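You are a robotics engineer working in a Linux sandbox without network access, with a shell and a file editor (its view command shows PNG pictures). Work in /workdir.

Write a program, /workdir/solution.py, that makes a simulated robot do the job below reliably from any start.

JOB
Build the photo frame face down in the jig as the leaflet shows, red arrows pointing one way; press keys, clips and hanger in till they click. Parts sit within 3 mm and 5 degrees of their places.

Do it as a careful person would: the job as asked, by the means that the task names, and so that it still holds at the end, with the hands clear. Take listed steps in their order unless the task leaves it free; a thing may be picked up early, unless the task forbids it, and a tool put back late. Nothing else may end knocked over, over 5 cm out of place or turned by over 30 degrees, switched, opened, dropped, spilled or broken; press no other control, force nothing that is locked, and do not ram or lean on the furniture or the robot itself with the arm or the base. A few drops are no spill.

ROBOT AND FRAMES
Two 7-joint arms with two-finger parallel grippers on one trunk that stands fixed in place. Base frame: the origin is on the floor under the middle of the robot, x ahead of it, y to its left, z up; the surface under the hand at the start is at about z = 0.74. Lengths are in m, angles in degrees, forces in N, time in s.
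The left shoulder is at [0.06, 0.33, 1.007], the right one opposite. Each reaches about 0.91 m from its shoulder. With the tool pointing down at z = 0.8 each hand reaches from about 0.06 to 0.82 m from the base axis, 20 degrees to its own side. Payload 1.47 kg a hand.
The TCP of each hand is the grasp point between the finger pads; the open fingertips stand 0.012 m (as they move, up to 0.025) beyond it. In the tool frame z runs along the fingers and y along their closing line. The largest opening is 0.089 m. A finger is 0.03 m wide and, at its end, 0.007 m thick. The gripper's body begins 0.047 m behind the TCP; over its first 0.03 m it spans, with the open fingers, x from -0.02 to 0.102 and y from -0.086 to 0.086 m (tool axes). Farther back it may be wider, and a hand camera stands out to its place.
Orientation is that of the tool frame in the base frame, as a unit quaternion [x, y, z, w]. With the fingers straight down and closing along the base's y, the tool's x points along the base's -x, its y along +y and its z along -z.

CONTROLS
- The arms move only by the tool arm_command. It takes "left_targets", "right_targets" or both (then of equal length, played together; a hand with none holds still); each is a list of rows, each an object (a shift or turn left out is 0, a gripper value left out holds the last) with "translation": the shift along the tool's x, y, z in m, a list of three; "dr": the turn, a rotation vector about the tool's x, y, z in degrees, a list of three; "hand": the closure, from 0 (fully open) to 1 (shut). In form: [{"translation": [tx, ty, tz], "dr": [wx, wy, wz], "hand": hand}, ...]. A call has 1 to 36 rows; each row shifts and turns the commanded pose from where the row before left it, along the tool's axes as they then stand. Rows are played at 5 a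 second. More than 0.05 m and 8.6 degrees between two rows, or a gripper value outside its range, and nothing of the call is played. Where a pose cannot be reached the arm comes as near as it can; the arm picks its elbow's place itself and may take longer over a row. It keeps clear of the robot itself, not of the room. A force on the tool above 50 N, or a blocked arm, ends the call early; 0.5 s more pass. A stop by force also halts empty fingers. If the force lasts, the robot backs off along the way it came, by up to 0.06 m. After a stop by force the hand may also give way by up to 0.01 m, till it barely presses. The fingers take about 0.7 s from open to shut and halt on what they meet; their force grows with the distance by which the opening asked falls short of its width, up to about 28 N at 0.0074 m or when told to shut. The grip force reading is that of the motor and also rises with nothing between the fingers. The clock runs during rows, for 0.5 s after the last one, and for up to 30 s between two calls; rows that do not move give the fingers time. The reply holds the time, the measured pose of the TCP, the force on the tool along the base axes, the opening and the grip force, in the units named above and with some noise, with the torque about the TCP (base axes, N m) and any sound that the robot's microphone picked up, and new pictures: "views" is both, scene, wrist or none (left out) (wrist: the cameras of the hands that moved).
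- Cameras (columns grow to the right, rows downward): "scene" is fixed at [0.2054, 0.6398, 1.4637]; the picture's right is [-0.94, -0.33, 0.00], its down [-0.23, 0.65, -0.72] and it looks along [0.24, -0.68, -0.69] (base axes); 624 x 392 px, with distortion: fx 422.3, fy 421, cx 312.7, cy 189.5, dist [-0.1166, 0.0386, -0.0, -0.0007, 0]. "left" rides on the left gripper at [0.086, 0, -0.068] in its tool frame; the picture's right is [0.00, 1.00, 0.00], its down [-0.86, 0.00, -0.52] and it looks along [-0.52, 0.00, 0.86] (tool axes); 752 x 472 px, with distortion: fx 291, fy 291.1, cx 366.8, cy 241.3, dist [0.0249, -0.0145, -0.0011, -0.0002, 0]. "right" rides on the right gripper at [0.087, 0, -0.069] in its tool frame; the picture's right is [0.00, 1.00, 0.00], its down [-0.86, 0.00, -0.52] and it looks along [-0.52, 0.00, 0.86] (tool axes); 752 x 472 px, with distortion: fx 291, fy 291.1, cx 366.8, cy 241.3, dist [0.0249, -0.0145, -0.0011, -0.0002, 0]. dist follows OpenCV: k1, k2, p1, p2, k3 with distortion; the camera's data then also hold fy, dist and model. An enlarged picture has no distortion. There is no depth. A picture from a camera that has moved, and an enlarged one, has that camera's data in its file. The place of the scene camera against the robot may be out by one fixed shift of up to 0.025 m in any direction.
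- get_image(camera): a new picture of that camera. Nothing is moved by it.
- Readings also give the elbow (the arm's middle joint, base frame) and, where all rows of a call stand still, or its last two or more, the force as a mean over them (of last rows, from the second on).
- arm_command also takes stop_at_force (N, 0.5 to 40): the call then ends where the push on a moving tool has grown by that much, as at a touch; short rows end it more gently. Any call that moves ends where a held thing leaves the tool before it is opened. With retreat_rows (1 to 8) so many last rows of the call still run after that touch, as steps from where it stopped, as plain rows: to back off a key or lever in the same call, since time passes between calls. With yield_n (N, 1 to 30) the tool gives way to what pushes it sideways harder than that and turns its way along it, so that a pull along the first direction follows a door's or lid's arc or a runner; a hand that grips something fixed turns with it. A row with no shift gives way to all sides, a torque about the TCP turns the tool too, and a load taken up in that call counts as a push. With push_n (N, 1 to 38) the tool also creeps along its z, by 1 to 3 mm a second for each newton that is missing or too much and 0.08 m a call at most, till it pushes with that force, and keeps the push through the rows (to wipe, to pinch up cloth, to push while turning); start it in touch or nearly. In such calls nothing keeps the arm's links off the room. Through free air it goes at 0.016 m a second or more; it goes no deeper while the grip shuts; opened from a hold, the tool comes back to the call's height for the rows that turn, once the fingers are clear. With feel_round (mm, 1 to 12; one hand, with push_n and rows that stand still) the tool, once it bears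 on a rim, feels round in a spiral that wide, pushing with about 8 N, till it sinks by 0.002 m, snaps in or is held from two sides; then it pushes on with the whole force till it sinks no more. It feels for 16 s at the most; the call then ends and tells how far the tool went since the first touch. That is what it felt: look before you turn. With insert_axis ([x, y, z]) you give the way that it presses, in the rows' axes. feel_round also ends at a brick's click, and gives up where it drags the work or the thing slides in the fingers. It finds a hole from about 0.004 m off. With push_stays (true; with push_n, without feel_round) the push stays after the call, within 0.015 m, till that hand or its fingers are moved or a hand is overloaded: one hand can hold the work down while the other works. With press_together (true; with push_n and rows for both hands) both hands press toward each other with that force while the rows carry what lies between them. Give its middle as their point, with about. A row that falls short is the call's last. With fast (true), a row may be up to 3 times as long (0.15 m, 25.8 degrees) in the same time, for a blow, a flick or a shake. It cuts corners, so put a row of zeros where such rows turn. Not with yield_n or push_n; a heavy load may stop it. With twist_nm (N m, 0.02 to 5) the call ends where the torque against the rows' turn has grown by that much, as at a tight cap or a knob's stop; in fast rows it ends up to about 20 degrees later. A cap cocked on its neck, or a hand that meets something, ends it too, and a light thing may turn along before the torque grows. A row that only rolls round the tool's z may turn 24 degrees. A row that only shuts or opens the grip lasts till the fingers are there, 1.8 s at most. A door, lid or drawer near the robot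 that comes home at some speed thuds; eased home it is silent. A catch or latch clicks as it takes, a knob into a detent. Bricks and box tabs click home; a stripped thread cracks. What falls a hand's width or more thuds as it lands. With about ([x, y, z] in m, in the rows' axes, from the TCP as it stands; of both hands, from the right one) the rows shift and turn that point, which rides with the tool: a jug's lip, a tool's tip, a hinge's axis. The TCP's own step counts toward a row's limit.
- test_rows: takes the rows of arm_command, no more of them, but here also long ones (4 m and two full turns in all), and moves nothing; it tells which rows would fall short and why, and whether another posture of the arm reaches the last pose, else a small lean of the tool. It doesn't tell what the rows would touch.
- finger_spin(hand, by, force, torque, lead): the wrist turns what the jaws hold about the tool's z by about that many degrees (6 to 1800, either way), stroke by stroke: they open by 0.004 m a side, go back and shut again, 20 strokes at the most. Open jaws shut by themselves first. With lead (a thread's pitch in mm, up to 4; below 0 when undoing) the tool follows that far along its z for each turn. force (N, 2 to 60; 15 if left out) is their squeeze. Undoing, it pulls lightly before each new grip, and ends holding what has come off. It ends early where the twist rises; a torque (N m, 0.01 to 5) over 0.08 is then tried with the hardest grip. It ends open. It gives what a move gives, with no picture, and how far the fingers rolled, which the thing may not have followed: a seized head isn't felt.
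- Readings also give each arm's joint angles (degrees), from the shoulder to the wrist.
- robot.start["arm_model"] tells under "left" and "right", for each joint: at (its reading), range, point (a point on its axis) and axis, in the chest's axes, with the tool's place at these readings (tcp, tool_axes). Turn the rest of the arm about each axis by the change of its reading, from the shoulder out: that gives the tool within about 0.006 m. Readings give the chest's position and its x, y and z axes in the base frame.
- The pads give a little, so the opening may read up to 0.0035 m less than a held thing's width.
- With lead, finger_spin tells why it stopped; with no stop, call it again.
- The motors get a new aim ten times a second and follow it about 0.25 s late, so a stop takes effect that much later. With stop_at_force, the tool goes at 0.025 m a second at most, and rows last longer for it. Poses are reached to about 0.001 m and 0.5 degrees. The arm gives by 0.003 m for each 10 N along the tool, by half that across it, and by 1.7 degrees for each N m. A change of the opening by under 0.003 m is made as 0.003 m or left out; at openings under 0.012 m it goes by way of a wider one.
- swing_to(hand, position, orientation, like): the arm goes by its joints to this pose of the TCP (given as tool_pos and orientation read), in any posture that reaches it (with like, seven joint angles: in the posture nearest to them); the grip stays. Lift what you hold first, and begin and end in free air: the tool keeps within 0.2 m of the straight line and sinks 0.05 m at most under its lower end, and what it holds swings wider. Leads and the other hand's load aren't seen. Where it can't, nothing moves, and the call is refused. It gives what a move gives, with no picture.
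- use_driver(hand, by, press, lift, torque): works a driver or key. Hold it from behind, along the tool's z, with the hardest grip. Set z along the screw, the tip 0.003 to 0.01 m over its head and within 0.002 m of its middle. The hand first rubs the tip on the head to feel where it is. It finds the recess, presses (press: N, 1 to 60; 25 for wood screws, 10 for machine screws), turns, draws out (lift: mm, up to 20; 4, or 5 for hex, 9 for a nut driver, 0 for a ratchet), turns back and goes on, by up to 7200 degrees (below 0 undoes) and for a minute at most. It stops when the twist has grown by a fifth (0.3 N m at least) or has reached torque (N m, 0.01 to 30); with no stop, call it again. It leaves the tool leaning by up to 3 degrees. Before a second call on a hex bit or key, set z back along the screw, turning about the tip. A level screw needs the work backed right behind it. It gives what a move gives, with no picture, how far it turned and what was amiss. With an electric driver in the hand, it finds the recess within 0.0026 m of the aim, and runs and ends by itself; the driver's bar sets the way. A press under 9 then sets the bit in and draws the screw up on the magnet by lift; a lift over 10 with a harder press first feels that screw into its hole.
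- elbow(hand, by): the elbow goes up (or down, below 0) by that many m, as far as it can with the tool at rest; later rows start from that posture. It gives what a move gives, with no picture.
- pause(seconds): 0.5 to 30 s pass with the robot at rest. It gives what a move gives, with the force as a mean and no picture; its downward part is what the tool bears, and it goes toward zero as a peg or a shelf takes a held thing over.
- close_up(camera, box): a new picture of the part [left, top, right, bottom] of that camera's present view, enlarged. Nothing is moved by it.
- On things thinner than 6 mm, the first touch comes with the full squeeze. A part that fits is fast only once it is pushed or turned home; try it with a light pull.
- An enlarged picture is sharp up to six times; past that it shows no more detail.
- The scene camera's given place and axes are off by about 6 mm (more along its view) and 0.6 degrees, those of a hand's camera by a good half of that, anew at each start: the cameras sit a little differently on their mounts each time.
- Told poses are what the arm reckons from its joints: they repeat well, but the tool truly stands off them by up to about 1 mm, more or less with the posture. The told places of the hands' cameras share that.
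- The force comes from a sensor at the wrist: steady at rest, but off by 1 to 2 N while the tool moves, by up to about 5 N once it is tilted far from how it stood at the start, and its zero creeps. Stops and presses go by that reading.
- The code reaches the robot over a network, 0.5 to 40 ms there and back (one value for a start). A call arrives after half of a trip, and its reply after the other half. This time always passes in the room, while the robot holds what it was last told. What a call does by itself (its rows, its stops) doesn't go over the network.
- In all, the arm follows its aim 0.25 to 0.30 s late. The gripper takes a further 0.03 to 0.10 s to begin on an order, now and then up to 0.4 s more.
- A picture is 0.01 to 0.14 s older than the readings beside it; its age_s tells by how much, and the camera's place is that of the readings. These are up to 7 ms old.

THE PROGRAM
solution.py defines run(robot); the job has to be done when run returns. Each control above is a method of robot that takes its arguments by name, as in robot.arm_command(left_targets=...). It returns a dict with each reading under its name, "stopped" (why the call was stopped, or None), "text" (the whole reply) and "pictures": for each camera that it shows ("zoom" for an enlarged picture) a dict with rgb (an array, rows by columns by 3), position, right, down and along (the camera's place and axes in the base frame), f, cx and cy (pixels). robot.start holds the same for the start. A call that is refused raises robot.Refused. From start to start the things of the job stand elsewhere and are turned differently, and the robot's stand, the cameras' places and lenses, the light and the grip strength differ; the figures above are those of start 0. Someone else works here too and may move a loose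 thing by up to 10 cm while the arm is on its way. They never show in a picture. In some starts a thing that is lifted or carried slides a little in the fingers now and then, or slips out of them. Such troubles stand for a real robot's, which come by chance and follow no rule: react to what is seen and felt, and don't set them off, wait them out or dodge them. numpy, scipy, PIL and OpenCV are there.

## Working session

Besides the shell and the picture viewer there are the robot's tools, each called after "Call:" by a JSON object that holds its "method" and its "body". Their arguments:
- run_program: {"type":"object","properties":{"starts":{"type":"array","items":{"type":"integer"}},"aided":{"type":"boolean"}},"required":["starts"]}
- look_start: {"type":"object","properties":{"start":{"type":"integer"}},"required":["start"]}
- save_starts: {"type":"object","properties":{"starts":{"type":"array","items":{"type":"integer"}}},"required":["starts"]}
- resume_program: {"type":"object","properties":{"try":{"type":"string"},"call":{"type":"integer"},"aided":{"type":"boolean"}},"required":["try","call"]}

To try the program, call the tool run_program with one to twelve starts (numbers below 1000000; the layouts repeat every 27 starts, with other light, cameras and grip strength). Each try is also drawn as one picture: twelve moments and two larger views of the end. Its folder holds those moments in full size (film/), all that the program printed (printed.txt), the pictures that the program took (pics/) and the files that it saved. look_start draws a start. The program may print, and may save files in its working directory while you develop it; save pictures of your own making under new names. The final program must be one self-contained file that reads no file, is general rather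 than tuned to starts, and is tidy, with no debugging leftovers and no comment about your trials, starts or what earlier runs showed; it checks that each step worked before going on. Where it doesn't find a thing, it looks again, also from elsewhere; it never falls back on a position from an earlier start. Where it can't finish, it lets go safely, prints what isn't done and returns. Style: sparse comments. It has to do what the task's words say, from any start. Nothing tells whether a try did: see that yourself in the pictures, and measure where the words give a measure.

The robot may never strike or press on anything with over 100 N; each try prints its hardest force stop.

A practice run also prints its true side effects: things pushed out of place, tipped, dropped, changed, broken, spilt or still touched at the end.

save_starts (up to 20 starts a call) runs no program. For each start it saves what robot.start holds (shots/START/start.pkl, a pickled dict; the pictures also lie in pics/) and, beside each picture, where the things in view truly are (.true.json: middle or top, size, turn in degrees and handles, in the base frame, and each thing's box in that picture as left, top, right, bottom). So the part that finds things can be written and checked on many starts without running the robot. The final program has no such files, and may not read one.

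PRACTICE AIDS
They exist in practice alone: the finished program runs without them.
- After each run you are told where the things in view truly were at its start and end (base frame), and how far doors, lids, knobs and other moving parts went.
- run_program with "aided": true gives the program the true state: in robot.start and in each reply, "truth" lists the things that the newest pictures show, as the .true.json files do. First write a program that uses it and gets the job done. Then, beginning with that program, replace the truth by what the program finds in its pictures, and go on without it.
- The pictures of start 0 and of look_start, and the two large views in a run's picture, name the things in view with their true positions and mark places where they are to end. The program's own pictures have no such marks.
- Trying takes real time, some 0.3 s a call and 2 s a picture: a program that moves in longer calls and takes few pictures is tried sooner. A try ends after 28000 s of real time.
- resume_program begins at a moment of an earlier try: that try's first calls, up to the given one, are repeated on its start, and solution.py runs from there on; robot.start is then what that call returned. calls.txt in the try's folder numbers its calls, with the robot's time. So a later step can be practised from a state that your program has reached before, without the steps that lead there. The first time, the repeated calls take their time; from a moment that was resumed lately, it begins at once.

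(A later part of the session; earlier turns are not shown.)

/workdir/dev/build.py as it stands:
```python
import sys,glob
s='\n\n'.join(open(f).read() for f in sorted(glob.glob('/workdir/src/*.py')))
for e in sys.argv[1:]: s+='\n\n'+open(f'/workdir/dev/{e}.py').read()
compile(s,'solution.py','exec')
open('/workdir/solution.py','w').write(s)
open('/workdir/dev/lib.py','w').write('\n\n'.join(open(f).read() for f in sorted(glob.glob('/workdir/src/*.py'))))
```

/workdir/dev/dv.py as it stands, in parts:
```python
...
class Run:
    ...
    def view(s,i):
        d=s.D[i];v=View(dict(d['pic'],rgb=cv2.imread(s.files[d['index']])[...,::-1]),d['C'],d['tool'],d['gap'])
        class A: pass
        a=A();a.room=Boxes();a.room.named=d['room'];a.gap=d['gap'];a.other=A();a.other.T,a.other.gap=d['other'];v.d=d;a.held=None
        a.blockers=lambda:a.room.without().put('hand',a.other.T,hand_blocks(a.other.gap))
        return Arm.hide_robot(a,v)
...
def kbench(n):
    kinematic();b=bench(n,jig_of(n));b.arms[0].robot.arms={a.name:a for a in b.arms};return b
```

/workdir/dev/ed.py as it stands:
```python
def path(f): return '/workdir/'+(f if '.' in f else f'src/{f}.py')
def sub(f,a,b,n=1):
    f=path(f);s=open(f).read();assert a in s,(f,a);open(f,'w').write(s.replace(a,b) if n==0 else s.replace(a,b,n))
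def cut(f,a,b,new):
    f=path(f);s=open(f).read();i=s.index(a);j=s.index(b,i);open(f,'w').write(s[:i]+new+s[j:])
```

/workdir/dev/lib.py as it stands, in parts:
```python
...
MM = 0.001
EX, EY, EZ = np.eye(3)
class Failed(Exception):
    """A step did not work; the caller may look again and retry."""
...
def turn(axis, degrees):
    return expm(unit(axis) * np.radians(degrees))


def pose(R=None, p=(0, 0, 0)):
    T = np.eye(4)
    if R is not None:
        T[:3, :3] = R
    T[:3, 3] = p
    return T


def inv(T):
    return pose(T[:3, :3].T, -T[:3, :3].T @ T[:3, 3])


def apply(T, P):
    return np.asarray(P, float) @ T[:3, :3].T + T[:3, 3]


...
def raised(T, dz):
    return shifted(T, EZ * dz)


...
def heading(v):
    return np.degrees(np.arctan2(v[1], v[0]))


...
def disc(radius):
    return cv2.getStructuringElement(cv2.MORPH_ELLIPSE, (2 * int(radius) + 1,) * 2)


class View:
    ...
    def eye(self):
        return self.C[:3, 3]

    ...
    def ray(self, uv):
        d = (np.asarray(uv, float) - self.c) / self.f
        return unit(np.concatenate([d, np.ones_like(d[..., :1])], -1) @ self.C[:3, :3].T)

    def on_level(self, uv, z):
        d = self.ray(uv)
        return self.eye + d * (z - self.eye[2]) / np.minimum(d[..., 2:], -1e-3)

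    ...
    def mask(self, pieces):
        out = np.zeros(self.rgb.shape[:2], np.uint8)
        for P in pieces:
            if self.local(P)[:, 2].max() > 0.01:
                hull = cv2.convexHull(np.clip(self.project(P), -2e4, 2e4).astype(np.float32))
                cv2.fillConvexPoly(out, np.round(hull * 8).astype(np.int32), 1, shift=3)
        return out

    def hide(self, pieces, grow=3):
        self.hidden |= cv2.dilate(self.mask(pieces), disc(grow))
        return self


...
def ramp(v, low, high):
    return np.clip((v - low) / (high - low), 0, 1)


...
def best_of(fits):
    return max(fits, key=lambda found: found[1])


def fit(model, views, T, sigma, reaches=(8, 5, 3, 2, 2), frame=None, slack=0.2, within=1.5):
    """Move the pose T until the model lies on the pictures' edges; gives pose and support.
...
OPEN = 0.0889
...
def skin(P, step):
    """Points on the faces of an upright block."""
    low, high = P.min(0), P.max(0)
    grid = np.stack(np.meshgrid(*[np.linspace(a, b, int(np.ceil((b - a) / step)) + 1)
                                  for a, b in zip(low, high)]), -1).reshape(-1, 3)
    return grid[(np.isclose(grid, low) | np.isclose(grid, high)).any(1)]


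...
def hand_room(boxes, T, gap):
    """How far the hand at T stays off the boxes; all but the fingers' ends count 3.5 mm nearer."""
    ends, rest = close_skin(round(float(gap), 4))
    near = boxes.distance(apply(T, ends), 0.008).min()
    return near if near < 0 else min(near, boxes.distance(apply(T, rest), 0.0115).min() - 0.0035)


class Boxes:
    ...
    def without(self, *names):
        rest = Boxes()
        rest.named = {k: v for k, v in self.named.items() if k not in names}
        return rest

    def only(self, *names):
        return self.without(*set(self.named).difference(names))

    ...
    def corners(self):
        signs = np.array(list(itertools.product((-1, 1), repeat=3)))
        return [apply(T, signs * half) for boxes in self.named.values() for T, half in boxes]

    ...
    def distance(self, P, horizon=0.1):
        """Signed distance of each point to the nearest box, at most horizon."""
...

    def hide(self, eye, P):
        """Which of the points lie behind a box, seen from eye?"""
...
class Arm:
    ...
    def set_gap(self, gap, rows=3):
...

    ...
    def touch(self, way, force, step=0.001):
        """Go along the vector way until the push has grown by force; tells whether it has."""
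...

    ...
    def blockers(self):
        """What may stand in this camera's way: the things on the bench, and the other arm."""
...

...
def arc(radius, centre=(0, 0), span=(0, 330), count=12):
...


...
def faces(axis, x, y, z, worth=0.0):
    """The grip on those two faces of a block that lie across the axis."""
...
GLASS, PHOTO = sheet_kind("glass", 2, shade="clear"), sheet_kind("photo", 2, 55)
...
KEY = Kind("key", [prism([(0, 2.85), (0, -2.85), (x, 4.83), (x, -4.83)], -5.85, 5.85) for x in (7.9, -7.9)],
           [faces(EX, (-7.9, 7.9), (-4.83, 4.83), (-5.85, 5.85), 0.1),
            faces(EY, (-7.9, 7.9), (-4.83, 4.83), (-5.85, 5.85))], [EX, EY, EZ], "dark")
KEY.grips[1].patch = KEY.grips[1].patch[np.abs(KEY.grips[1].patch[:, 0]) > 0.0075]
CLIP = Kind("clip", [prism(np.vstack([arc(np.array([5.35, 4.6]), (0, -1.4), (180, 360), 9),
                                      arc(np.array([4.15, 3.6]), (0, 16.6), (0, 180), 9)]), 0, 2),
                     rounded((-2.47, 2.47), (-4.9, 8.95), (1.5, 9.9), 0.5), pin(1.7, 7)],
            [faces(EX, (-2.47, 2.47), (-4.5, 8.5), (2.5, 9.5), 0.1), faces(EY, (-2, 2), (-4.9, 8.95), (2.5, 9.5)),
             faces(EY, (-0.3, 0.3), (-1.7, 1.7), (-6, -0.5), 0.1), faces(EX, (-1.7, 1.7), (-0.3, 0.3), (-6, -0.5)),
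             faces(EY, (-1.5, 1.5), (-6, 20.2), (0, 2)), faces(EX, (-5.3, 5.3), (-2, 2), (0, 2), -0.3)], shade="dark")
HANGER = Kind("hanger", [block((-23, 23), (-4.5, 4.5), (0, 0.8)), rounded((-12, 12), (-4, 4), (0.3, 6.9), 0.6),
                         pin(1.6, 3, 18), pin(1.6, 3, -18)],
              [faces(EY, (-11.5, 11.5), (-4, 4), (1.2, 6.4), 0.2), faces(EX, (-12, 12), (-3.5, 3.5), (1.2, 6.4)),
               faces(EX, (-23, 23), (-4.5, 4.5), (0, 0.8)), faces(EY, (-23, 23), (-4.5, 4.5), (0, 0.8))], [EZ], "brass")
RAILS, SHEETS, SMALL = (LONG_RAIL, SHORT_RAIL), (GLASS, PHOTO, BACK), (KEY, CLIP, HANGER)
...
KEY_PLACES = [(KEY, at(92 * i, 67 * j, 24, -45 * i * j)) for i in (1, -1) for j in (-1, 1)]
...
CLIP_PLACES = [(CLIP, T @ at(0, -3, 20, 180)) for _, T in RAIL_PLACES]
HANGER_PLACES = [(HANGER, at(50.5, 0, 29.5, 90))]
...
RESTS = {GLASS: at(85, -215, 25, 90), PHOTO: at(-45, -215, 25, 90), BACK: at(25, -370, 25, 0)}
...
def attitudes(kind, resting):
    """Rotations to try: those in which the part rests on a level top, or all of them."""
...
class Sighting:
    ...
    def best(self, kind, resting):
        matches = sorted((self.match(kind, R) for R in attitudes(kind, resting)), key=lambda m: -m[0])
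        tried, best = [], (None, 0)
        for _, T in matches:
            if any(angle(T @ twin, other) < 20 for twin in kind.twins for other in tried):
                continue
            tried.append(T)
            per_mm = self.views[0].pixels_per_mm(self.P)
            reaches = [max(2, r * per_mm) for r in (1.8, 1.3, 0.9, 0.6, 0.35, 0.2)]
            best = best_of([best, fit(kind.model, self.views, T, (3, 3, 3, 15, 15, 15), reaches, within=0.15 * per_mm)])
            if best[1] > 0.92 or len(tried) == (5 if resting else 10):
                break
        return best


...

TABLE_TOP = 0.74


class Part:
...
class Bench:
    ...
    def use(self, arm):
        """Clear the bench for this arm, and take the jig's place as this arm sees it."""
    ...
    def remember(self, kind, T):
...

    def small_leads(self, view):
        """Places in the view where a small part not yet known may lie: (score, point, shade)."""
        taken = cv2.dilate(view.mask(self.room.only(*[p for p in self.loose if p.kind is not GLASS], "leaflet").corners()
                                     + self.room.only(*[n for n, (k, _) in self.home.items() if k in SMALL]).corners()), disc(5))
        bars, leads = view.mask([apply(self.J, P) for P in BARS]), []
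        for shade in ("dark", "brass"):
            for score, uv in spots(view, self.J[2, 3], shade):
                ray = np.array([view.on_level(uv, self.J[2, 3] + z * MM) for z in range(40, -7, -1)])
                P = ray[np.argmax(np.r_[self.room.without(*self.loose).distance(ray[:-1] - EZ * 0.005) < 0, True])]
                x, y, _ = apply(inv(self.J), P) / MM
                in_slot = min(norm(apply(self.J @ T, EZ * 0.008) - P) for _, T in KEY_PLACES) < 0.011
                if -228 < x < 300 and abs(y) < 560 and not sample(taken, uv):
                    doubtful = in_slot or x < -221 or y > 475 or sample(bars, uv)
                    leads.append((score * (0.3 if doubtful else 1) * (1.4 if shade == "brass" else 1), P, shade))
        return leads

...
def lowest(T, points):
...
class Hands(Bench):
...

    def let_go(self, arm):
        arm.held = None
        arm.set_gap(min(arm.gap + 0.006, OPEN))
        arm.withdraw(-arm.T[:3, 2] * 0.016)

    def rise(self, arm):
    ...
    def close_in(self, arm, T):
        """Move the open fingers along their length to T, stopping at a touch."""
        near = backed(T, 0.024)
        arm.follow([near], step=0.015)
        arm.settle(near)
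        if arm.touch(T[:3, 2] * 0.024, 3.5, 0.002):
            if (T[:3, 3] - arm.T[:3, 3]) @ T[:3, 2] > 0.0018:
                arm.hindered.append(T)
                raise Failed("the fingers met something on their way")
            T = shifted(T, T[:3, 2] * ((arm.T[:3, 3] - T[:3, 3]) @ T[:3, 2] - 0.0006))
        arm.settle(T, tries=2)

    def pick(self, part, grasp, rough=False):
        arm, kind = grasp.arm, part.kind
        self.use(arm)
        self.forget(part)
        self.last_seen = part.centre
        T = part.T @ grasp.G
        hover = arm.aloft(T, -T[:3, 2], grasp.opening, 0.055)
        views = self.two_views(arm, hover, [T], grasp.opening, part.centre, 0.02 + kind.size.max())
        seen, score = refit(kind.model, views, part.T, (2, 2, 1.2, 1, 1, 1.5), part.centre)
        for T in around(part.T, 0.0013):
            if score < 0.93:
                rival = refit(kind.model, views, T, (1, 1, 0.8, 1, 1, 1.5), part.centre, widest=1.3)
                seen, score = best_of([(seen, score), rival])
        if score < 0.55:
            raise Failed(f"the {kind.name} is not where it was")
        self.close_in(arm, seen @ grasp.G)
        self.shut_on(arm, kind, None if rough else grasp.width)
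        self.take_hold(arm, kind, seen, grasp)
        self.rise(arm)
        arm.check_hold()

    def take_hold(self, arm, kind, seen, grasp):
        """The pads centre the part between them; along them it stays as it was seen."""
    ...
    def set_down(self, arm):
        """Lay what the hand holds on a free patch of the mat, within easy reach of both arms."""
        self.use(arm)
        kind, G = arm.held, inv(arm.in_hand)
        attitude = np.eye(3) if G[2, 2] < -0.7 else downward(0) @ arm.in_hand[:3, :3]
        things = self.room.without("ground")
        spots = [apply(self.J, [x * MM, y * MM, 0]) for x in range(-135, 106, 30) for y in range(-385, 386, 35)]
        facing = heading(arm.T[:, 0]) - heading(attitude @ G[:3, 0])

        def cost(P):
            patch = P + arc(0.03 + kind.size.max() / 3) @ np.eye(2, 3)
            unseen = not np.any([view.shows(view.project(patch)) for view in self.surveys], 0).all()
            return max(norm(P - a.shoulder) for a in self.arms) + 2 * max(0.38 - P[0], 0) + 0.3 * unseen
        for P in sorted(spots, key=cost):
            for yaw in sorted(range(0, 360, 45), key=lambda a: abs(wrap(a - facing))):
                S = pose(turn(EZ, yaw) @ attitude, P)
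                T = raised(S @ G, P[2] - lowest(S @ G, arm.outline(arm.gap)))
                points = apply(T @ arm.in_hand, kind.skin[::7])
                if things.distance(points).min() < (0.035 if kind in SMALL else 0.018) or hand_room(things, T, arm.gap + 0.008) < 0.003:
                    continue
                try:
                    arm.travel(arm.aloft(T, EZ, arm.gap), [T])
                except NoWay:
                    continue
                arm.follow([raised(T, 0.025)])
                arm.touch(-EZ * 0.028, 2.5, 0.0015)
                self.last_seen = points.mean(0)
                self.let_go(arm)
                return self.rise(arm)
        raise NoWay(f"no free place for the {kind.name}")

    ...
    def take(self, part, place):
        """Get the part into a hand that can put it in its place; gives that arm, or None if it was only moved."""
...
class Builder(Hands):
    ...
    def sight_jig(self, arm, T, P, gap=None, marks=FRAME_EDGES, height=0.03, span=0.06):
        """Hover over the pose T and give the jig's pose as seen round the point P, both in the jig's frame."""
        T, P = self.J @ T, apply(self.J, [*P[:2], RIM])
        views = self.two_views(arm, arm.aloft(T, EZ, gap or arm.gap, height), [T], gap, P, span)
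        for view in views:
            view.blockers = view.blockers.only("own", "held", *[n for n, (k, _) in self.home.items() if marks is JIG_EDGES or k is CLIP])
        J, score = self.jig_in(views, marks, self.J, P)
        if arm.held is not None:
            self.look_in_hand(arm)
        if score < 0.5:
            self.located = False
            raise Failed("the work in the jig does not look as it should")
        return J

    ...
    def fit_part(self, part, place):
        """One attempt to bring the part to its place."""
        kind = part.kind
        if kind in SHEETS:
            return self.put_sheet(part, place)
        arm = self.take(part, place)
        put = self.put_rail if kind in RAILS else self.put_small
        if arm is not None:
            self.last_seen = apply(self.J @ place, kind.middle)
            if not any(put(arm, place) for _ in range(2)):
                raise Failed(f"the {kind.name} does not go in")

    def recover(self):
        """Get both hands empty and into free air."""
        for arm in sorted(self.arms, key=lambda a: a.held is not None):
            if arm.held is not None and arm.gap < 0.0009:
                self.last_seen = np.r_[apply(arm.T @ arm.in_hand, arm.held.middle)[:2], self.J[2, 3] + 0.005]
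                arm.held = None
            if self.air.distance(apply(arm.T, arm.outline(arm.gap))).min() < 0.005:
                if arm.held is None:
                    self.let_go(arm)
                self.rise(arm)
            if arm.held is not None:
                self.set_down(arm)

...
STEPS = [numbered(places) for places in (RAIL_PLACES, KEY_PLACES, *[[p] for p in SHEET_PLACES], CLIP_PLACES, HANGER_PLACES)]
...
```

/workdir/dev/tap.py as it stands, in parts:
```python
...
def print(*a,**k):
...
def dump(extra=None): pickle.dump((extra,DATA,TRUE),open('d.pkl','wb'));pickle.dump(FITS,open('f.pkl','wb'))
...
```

```bash
cd /workdir && cat > dev/t2.py <<'E'
from ed import *
sub('d_parts','''            faces(EY, (-7.9, 7.9), (-4.83, 4.83), (-5.85, 5.85))]''','''            faces(EY, (-7.9, 7.9), (-4.83, 4.83), (-5.85, 5.85), -0.1)]''')
sub('f_find','''            best = best_of([best, fit(kind.model, self.views, T, (3, 3, 3, 15, 15, 15), reaches, within=0.15 * per_mm)])
''','''            T, score = fit(kind.model, self.views, T, (3, 3, 3, 15, 15, 15), reaches, within=0.15 * per_mm)
            shown = 1 - np.mean([view.blockers.hide(view.eye, apply(T, kind.solid.points)) for view in self.views])
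            best = best_of([best, (T, score * ramp(shown, 0.3, 0.6))])
''')
sub('g_bench','''    def small_leads(self, view):''','''    def landing(self, ray):
        """The point of the falling ray that is a small part's half height over the first top that it meets."""
        tops = self.room.without(*[part for part in self.loose if part.kind in (*SMALL, GLASS)])
        return ray[np.argmax(np.r_[tops.distance(ray[:-1] - EZ * 0.005) < 0, True])]

    def small_leads(self, view):''')
sub('g_bench','''        taken = cv2.dilate(view.mask(self.room.only(*[p for p in self.loose if p.kind is not GLASS], "leaflet").corners()
                                     + self.room.only(*[n for n, (k, _) in self.home.items() if k in SMALL]).corners()), disc(5))
''','''        known = [part for part in self.loose if part.kind not in SHEETS] + [n for n, (k, _) in self.home.items() if k in SMALL]
        taken = cv2.dilate(view.mask(self.room.only(*known, "leaflet").corners()), disc(5))
''')
sub('g_bench','''                ray = np.array([view.on_level(uv, self.J[2, 3] + z * MM) for z in range(40, -7, -1)])
                P = ray[np.argmax(np.r_[self.room.without(*self.loose).distance(ray[:-1] - EZ * 0.005) < 0, True])]
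''','''                P = self.landing(np.array([view.on_level(uv, self.J[2, 3] + z) for z in FALL]))
''')
sub('g_bench','''TABLE_TOP = 0.74
''','''TABLE_TOP = 0.74
FALL = np.arange(40, -7, -1) * MM
''')
sub('i_build','''                self.last_seen = np.r_[apply(arm.T @ arm.in_hand, arm.held.middle)[:2], self.J[2, 3] + 0.005]
                arm.held = None
''','''                x, y, _ = apply(arm.T @ arm.in_hand, arm.held.middle)
                self.last_seen, arm.held = self.landing(np.array([[x, y, self.J[2, 3] + z] for z in FALL])), None
''')
sub('i_build','''                raise Failed(f"the {kind.name} does not go in")''','''                self.located = False
                raise Failed(f"the {kind.name} does not go in")''')
sub('h_hands','''    def let_go(self, arm):
        arm.held = None
        arm.set_gap(min(arm.gap + 0.006, OPEN))''','''    def let_go(self, arm, spare=0.006):
        arm.held = None
        arm.set_gap(min(arm.gap + spare, OPEN))''')
sub('h_hands','''                self.let_go(arm)
                return self.rise(arm)''','''                self.let_go(arm, spare)
                return self.rise(arm)''')
sub('h_hands','''        things = self.room.without("ground")
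''','''        things = self.room.without("ground")
        berth, spare = (0.035, 0.024) if kind in SMALL else (0.018, 0.008)
''')
sub('h_hands','''< (0.035 if kind in SMALL else 0.018) or hand_room(things, T, arm.gap + 0.008) < 0.003''','''< berth or hand_room(things, T, arm.gap + spare) < 0.003''')
sub('h_hands','''        self.take_hold(arm, kind, seen, grasp)
        self.rise(arm)''','''        self.take_hold(arm, kind, seen, grasp)
        arm.touch(EZ * 0.009, 15, 0.0006)
        self.rise(arm)''')
E
python3 dev/t2.py && python3 dev/build.py tap
cat > dev/k3.py <<'E'
from dv import *
import time
rng=np.random.default_rng(int(sys.argv[1]))
class Done(Exception): pass
def pick(s,part,g,rough=False): raise Done('move' if rough else 'ok')
Hands.pick=pick
def scene(n,kind):
    b=kbench(n)
    for it in STEPS[:{KEY:1,CLIP:5,HANGER:6}[kind]]: b.home.update(it)
    if kind is CLIP: b.home.update(list(STEPS[5].items())[:3])
    if kind is KEY: [b.remember(k,b.J@RESTS[k]) for k in SHEETS]
    b.use(b.arms[0]);return b,{KEY:KEY_PLACES[3],CLIP:CLIP_PLACES[3],HANGER:HANGER_PLACES[0]}[kind][1]
def drop(b,kind):
    while True:
        A=attitudes(kind,True);R=A[rng.integers(len(A))]
        if kind is CLIP and R[2,2]>.9: R=R@turn(EX,-20)
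        P=apply(b.J,[rng.uniform(-.21,.15),rng.uniform(-.05 if kind is KEY else -.33,.3 if kind is KEY else .15),0])
        Q=b.landing(P+np.outer(FALL,EZ));T=pose(R,Q-R@kind.middle);top=Q[2]-.005;top-=b.room.distance(np.array([[*Q[:2],top]]))[0]
        T=raised(T,top-lowest(T,kind.skin)+.0001);pts=apply(T,kind.skin)
        if b.room.distance(pts).min()>-.0003: return T,b.room.distance(pts[pts[:,2]>top+.003]).min()
if __name__=='__main__':
  t0=time.time();N={};bad=[]
  while time.time()-t0<480:
    kind=(KEY,CLIP,CLIP,HANGER)[rng.integers(4)];n=int(rng.integers(27));b,place=scene(n,kind);k=0
    while True:
        T,_=drop(b,kind);k+=1
        ring=apply(T,kind.skin[::20])[:,None]+arc(.012)@np.eye(2,3)
        if b.room.distance(ring.reshape(-1,3)).min()<-.001: break
    t=time.time()
    try: b.take(b.remember(kind,T),place);r='?'
    except Done as e: r=str(e)
    except Failed as e: r='NONE';bad.append((n,kind.name,T));print(n,kind.name,(apply(inv(b.J)@T,kind.middle)*1000).round(),T[2,:3],'%.0f'%heading(T[:,1]),'%.0fs'%(time.time()-t))
    N[kind.name,r]=N.get((kind.name,r),0)+1;N[kind.name,'all']=N.get((kind.name,'all'),0)+k
  print(sorted(N.items()));pickle.dump(bad,open(f'/tmp/bad{sys.argv[1]}.pkl','wb'))
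E
cd dev; (python3 k3.py 0 > /tmp/k0.txt 2>&1 & python3 k3.py 1 > /tmp/k1.txt 2>&1; wait); tail -n 22 /tmp/k0.txt /tmp/k1.txt
```

```text
==> /tmp/k0.txt <==
[(('clip', 'all'), 237), (('clip', 'move'), 17), (('clip', 'ok'), 43), (('hanger', 'all'), 167), (('hanger', 'move'), 13), (('hanger', 'ok'), 28), (('key', 'all'), 230), (('key', 'move'), 17), (('key', 'ok'), 15)]

==> /tmp/k1.txt <==
[(('clip', 'all'), 254), (('clip', 'move'), 21), (('clip', 'ok'), 51), (('hanger', 'all'), 99), (('hanger', 'move'), 8), (('hanger', 'ok'), 25), (('key', 'all'), 202), (('key', 'move'), 14), (('key', 'ok'), 21)]
```

```bash
cd /workdir; for f in runs/0[12]*/log.txt; do n=$(grep -c 'rail slipped' $f); [ $n -gt 0 ] && echo $f $n $(grep -o '> pick #[0-9]* <[a-z]* rail[^>]*' $f | sed 's/err.*//' | grep -v ' 1\. *\] *$' | sed 's/> pick #[0-9]* <//; s/  */ /g'); done; sed -n 40,118p src/f_find.py
```

```text
runs/020_start101/log.txt 1
runs/020_start97/log.txt 1
runs/028_start121/log.txt 3
runs/029_start140/log.txt 2
runs/029_start154/log.txt 1
runs/029_start159/log.txt 2
    corners = np.array(list(itertools.product(*[(0, n) for n in view.rgb.shape[1::-1]])))
    middle = view.on_level(np.array(view.rgb.shape[1::-1]) / 2, z)[:2]
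    seen = np.clip(view.on_level(corners, z)[:, :2], middle - 0.42, middle + 0.42)
    radius = int(norm(outline).max() * MM / cell) + 4
    low = seen.min(0) - radius * cell
    size = 2 * (np.ptp(seen, axis=0) / cell + 2 * radius).astype(int)
    X, Y = np.meshgrid(*[low[i] + (np.arange(size[i]) - 0.5) * cell / 2 for i in (0, 1)])
    uv = view.project(np.dstack([X, Y, np.full_like(X, z)]))
    rgb = sample(view.smooth, uv)
    region = 0.1 * (colour(rgb) - 0.7) if colour else np.zeros(X.shape)
    scene = shrunk((np.dstack([colour_edges(rgb), region]) * view.shows(uv)[..., None]).astype(np.float32), 2)
    best, best_yaw = -np.inf, 0
    for yaw in yaws:
        shape = np.zeros((4 * radius + 2,) * 2, np.float32)
        corners = outline @ turn(EZ, yaw)[:2, :2].T * 2 * MM / cell + 2 * radius + 0.5
        cv2.fillPoly(shape, [np.round(corners * 8).astype(np.int32)], 1, shift=3)
        shape = cv2.GaussianBlur(shape, (0, 0), 0.7)
        pattern = shrunk(np.dstack([edge_field(shape, 0.3), shape]), 2)
        score = cv2.matchTemplate(scene, pattern, cv2.TM_CCORR) / np.sum(pattern[..., :2] ** 2)
        best, best_yaw = np.maximum(best, score), np.where(score > best, yaw, best_yaw)
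    found = []
    for _ in range(count):
        row, column = np.unravel_index(best.argmax(), best.shape)
        place = low + (np.array([column, row]) + radius) * cell
        found.append(pose(turn(EZ, best_yaw[row, column]), [*place, z]))
        covered = outline @ found[-1][:2, :2].T * MM / cell + [column, row]
        cv2.fillPoly(best, [np.round(covered).astype(np.int32)], -1)
    return found


def shows_arrow(view, P, radius):
    """Is there a red mark within radius of the point P?"""
    steps = np.linspace(-1, 1, 21) * (radius + 0.012)
    offsets = np.stack(np.meshgrid(steps, steps, 0), -1).reshape(-1, 3)
    r, g, _ = (sample(view.smooth, view.project(P + offsets)) + 8).T
    return (r / g)[norm(offsets) < radius].max() > max(1.6, 1.25 * np.median(r / g))


def share_in_view(model, view, T):
    return len(visible_outline(model, view, T)[0]) / max(len(model.outline(view, T)[0]), 1)


def fit_flat(kind, views, T):
    """Pose and support of a rail or sheet whose top the first view shows about at T; it may lie tilted."""
    top = apply(T, EZ * kind.size[2])
    ray = (top - views[0].eye) / (top - views[0].eye)[2]
    reaches = [max(2, r * views[0].pixels_per_mm(top)) for r in (5, 4, 3, 2, 1.2, 0.6, 0.6)]
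    best = (T, 0)
    for roll, dz in itertools.product((0, 22, -22), (0, -0.009, 0.009)) if len(views) > 1 else [(0, 0)]:
        start = shifted(turned(T, turn(T[:3, 0], roll), top), ray * dz)
        best = best_of([best, fit(kind.model, views, start, (5, 5, 6, 10, 8, 3), reaches, frame=T, slack=0.4)])
        if best[1] > 0.93:
            break
    return best


def flat_poses(views, kinds, mat):
    """Rails or sheets that the views may show, as (score, kind, pose), the likeliest first."""
    found = []
    for kind in kinds:
        colour = {GLASS: None, PHOTO: paleness}.get(kind, warmth)
        for z in (-0.002,) if kind in RAILS else (0.025, 0):
            for T in flat_search(views[0], mat + z + kind.size[2], kind.rim, range(0, 360 if kind in RAILS else 180, 3),
                                 colour, 5 if kind in RAILS else 3, 0.003):
                T, score = fit_flat(kind, views, raised(T, -kind.size[2]))
                found.append((score * min(1, 0.12 + share_in_view(kind.model, views[0], T)), kind, T))
    return sorted(found, key=lambda f: -f[0])


def leaflet_foot(view, J):
    """Where, behind the jig at J, the leaflet's pale lower edge stands on the table."""
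    x, y, yaw = [a.ravel() for a in np.meshgrid(np.arange(160, 320, 2.5), np.arange(-150, 151, 10), np.arange(-20, 21))]
    s, a = np.linspace(-210, 210, 29), np.radians(yaw)
    line = np.stack([x[:, None] - np.outer(np.sin(a), s), y[:, None] + np.outer(np.cos(a), s), np.full((len(x), len(s)), -7)], -1)
    table, paper = [np.log(sample(view.smooth[..., 0], view.project(apply(J, (line + EX * d) * MM))) + 10) for d in (-3, 3)]
    score = np.clip(paper - table, -0.5, 0.5).mean(1)
    best = score > score.max() - 0.003
    foot = J @ at(x[best].mean(), y[best].mean(), -7, yaw[best].mean())
    ends = view.project(apply(foot, np.outer([1, -1], EY * 0.22)))
```

```bash
cd /workdir && cat > dev/t2.py <<'E'
from ed import *
sub('h_hands','@ T[:3, 2] > 0.0018:','@ T[:3, 2] > 0.0026:')
E
python3 dev/t2.py && python3 dev/build.py tap && python3 dev/lint.py
```

```text
unused run
unused run
no attr set() | lines 2459 longest 144
```

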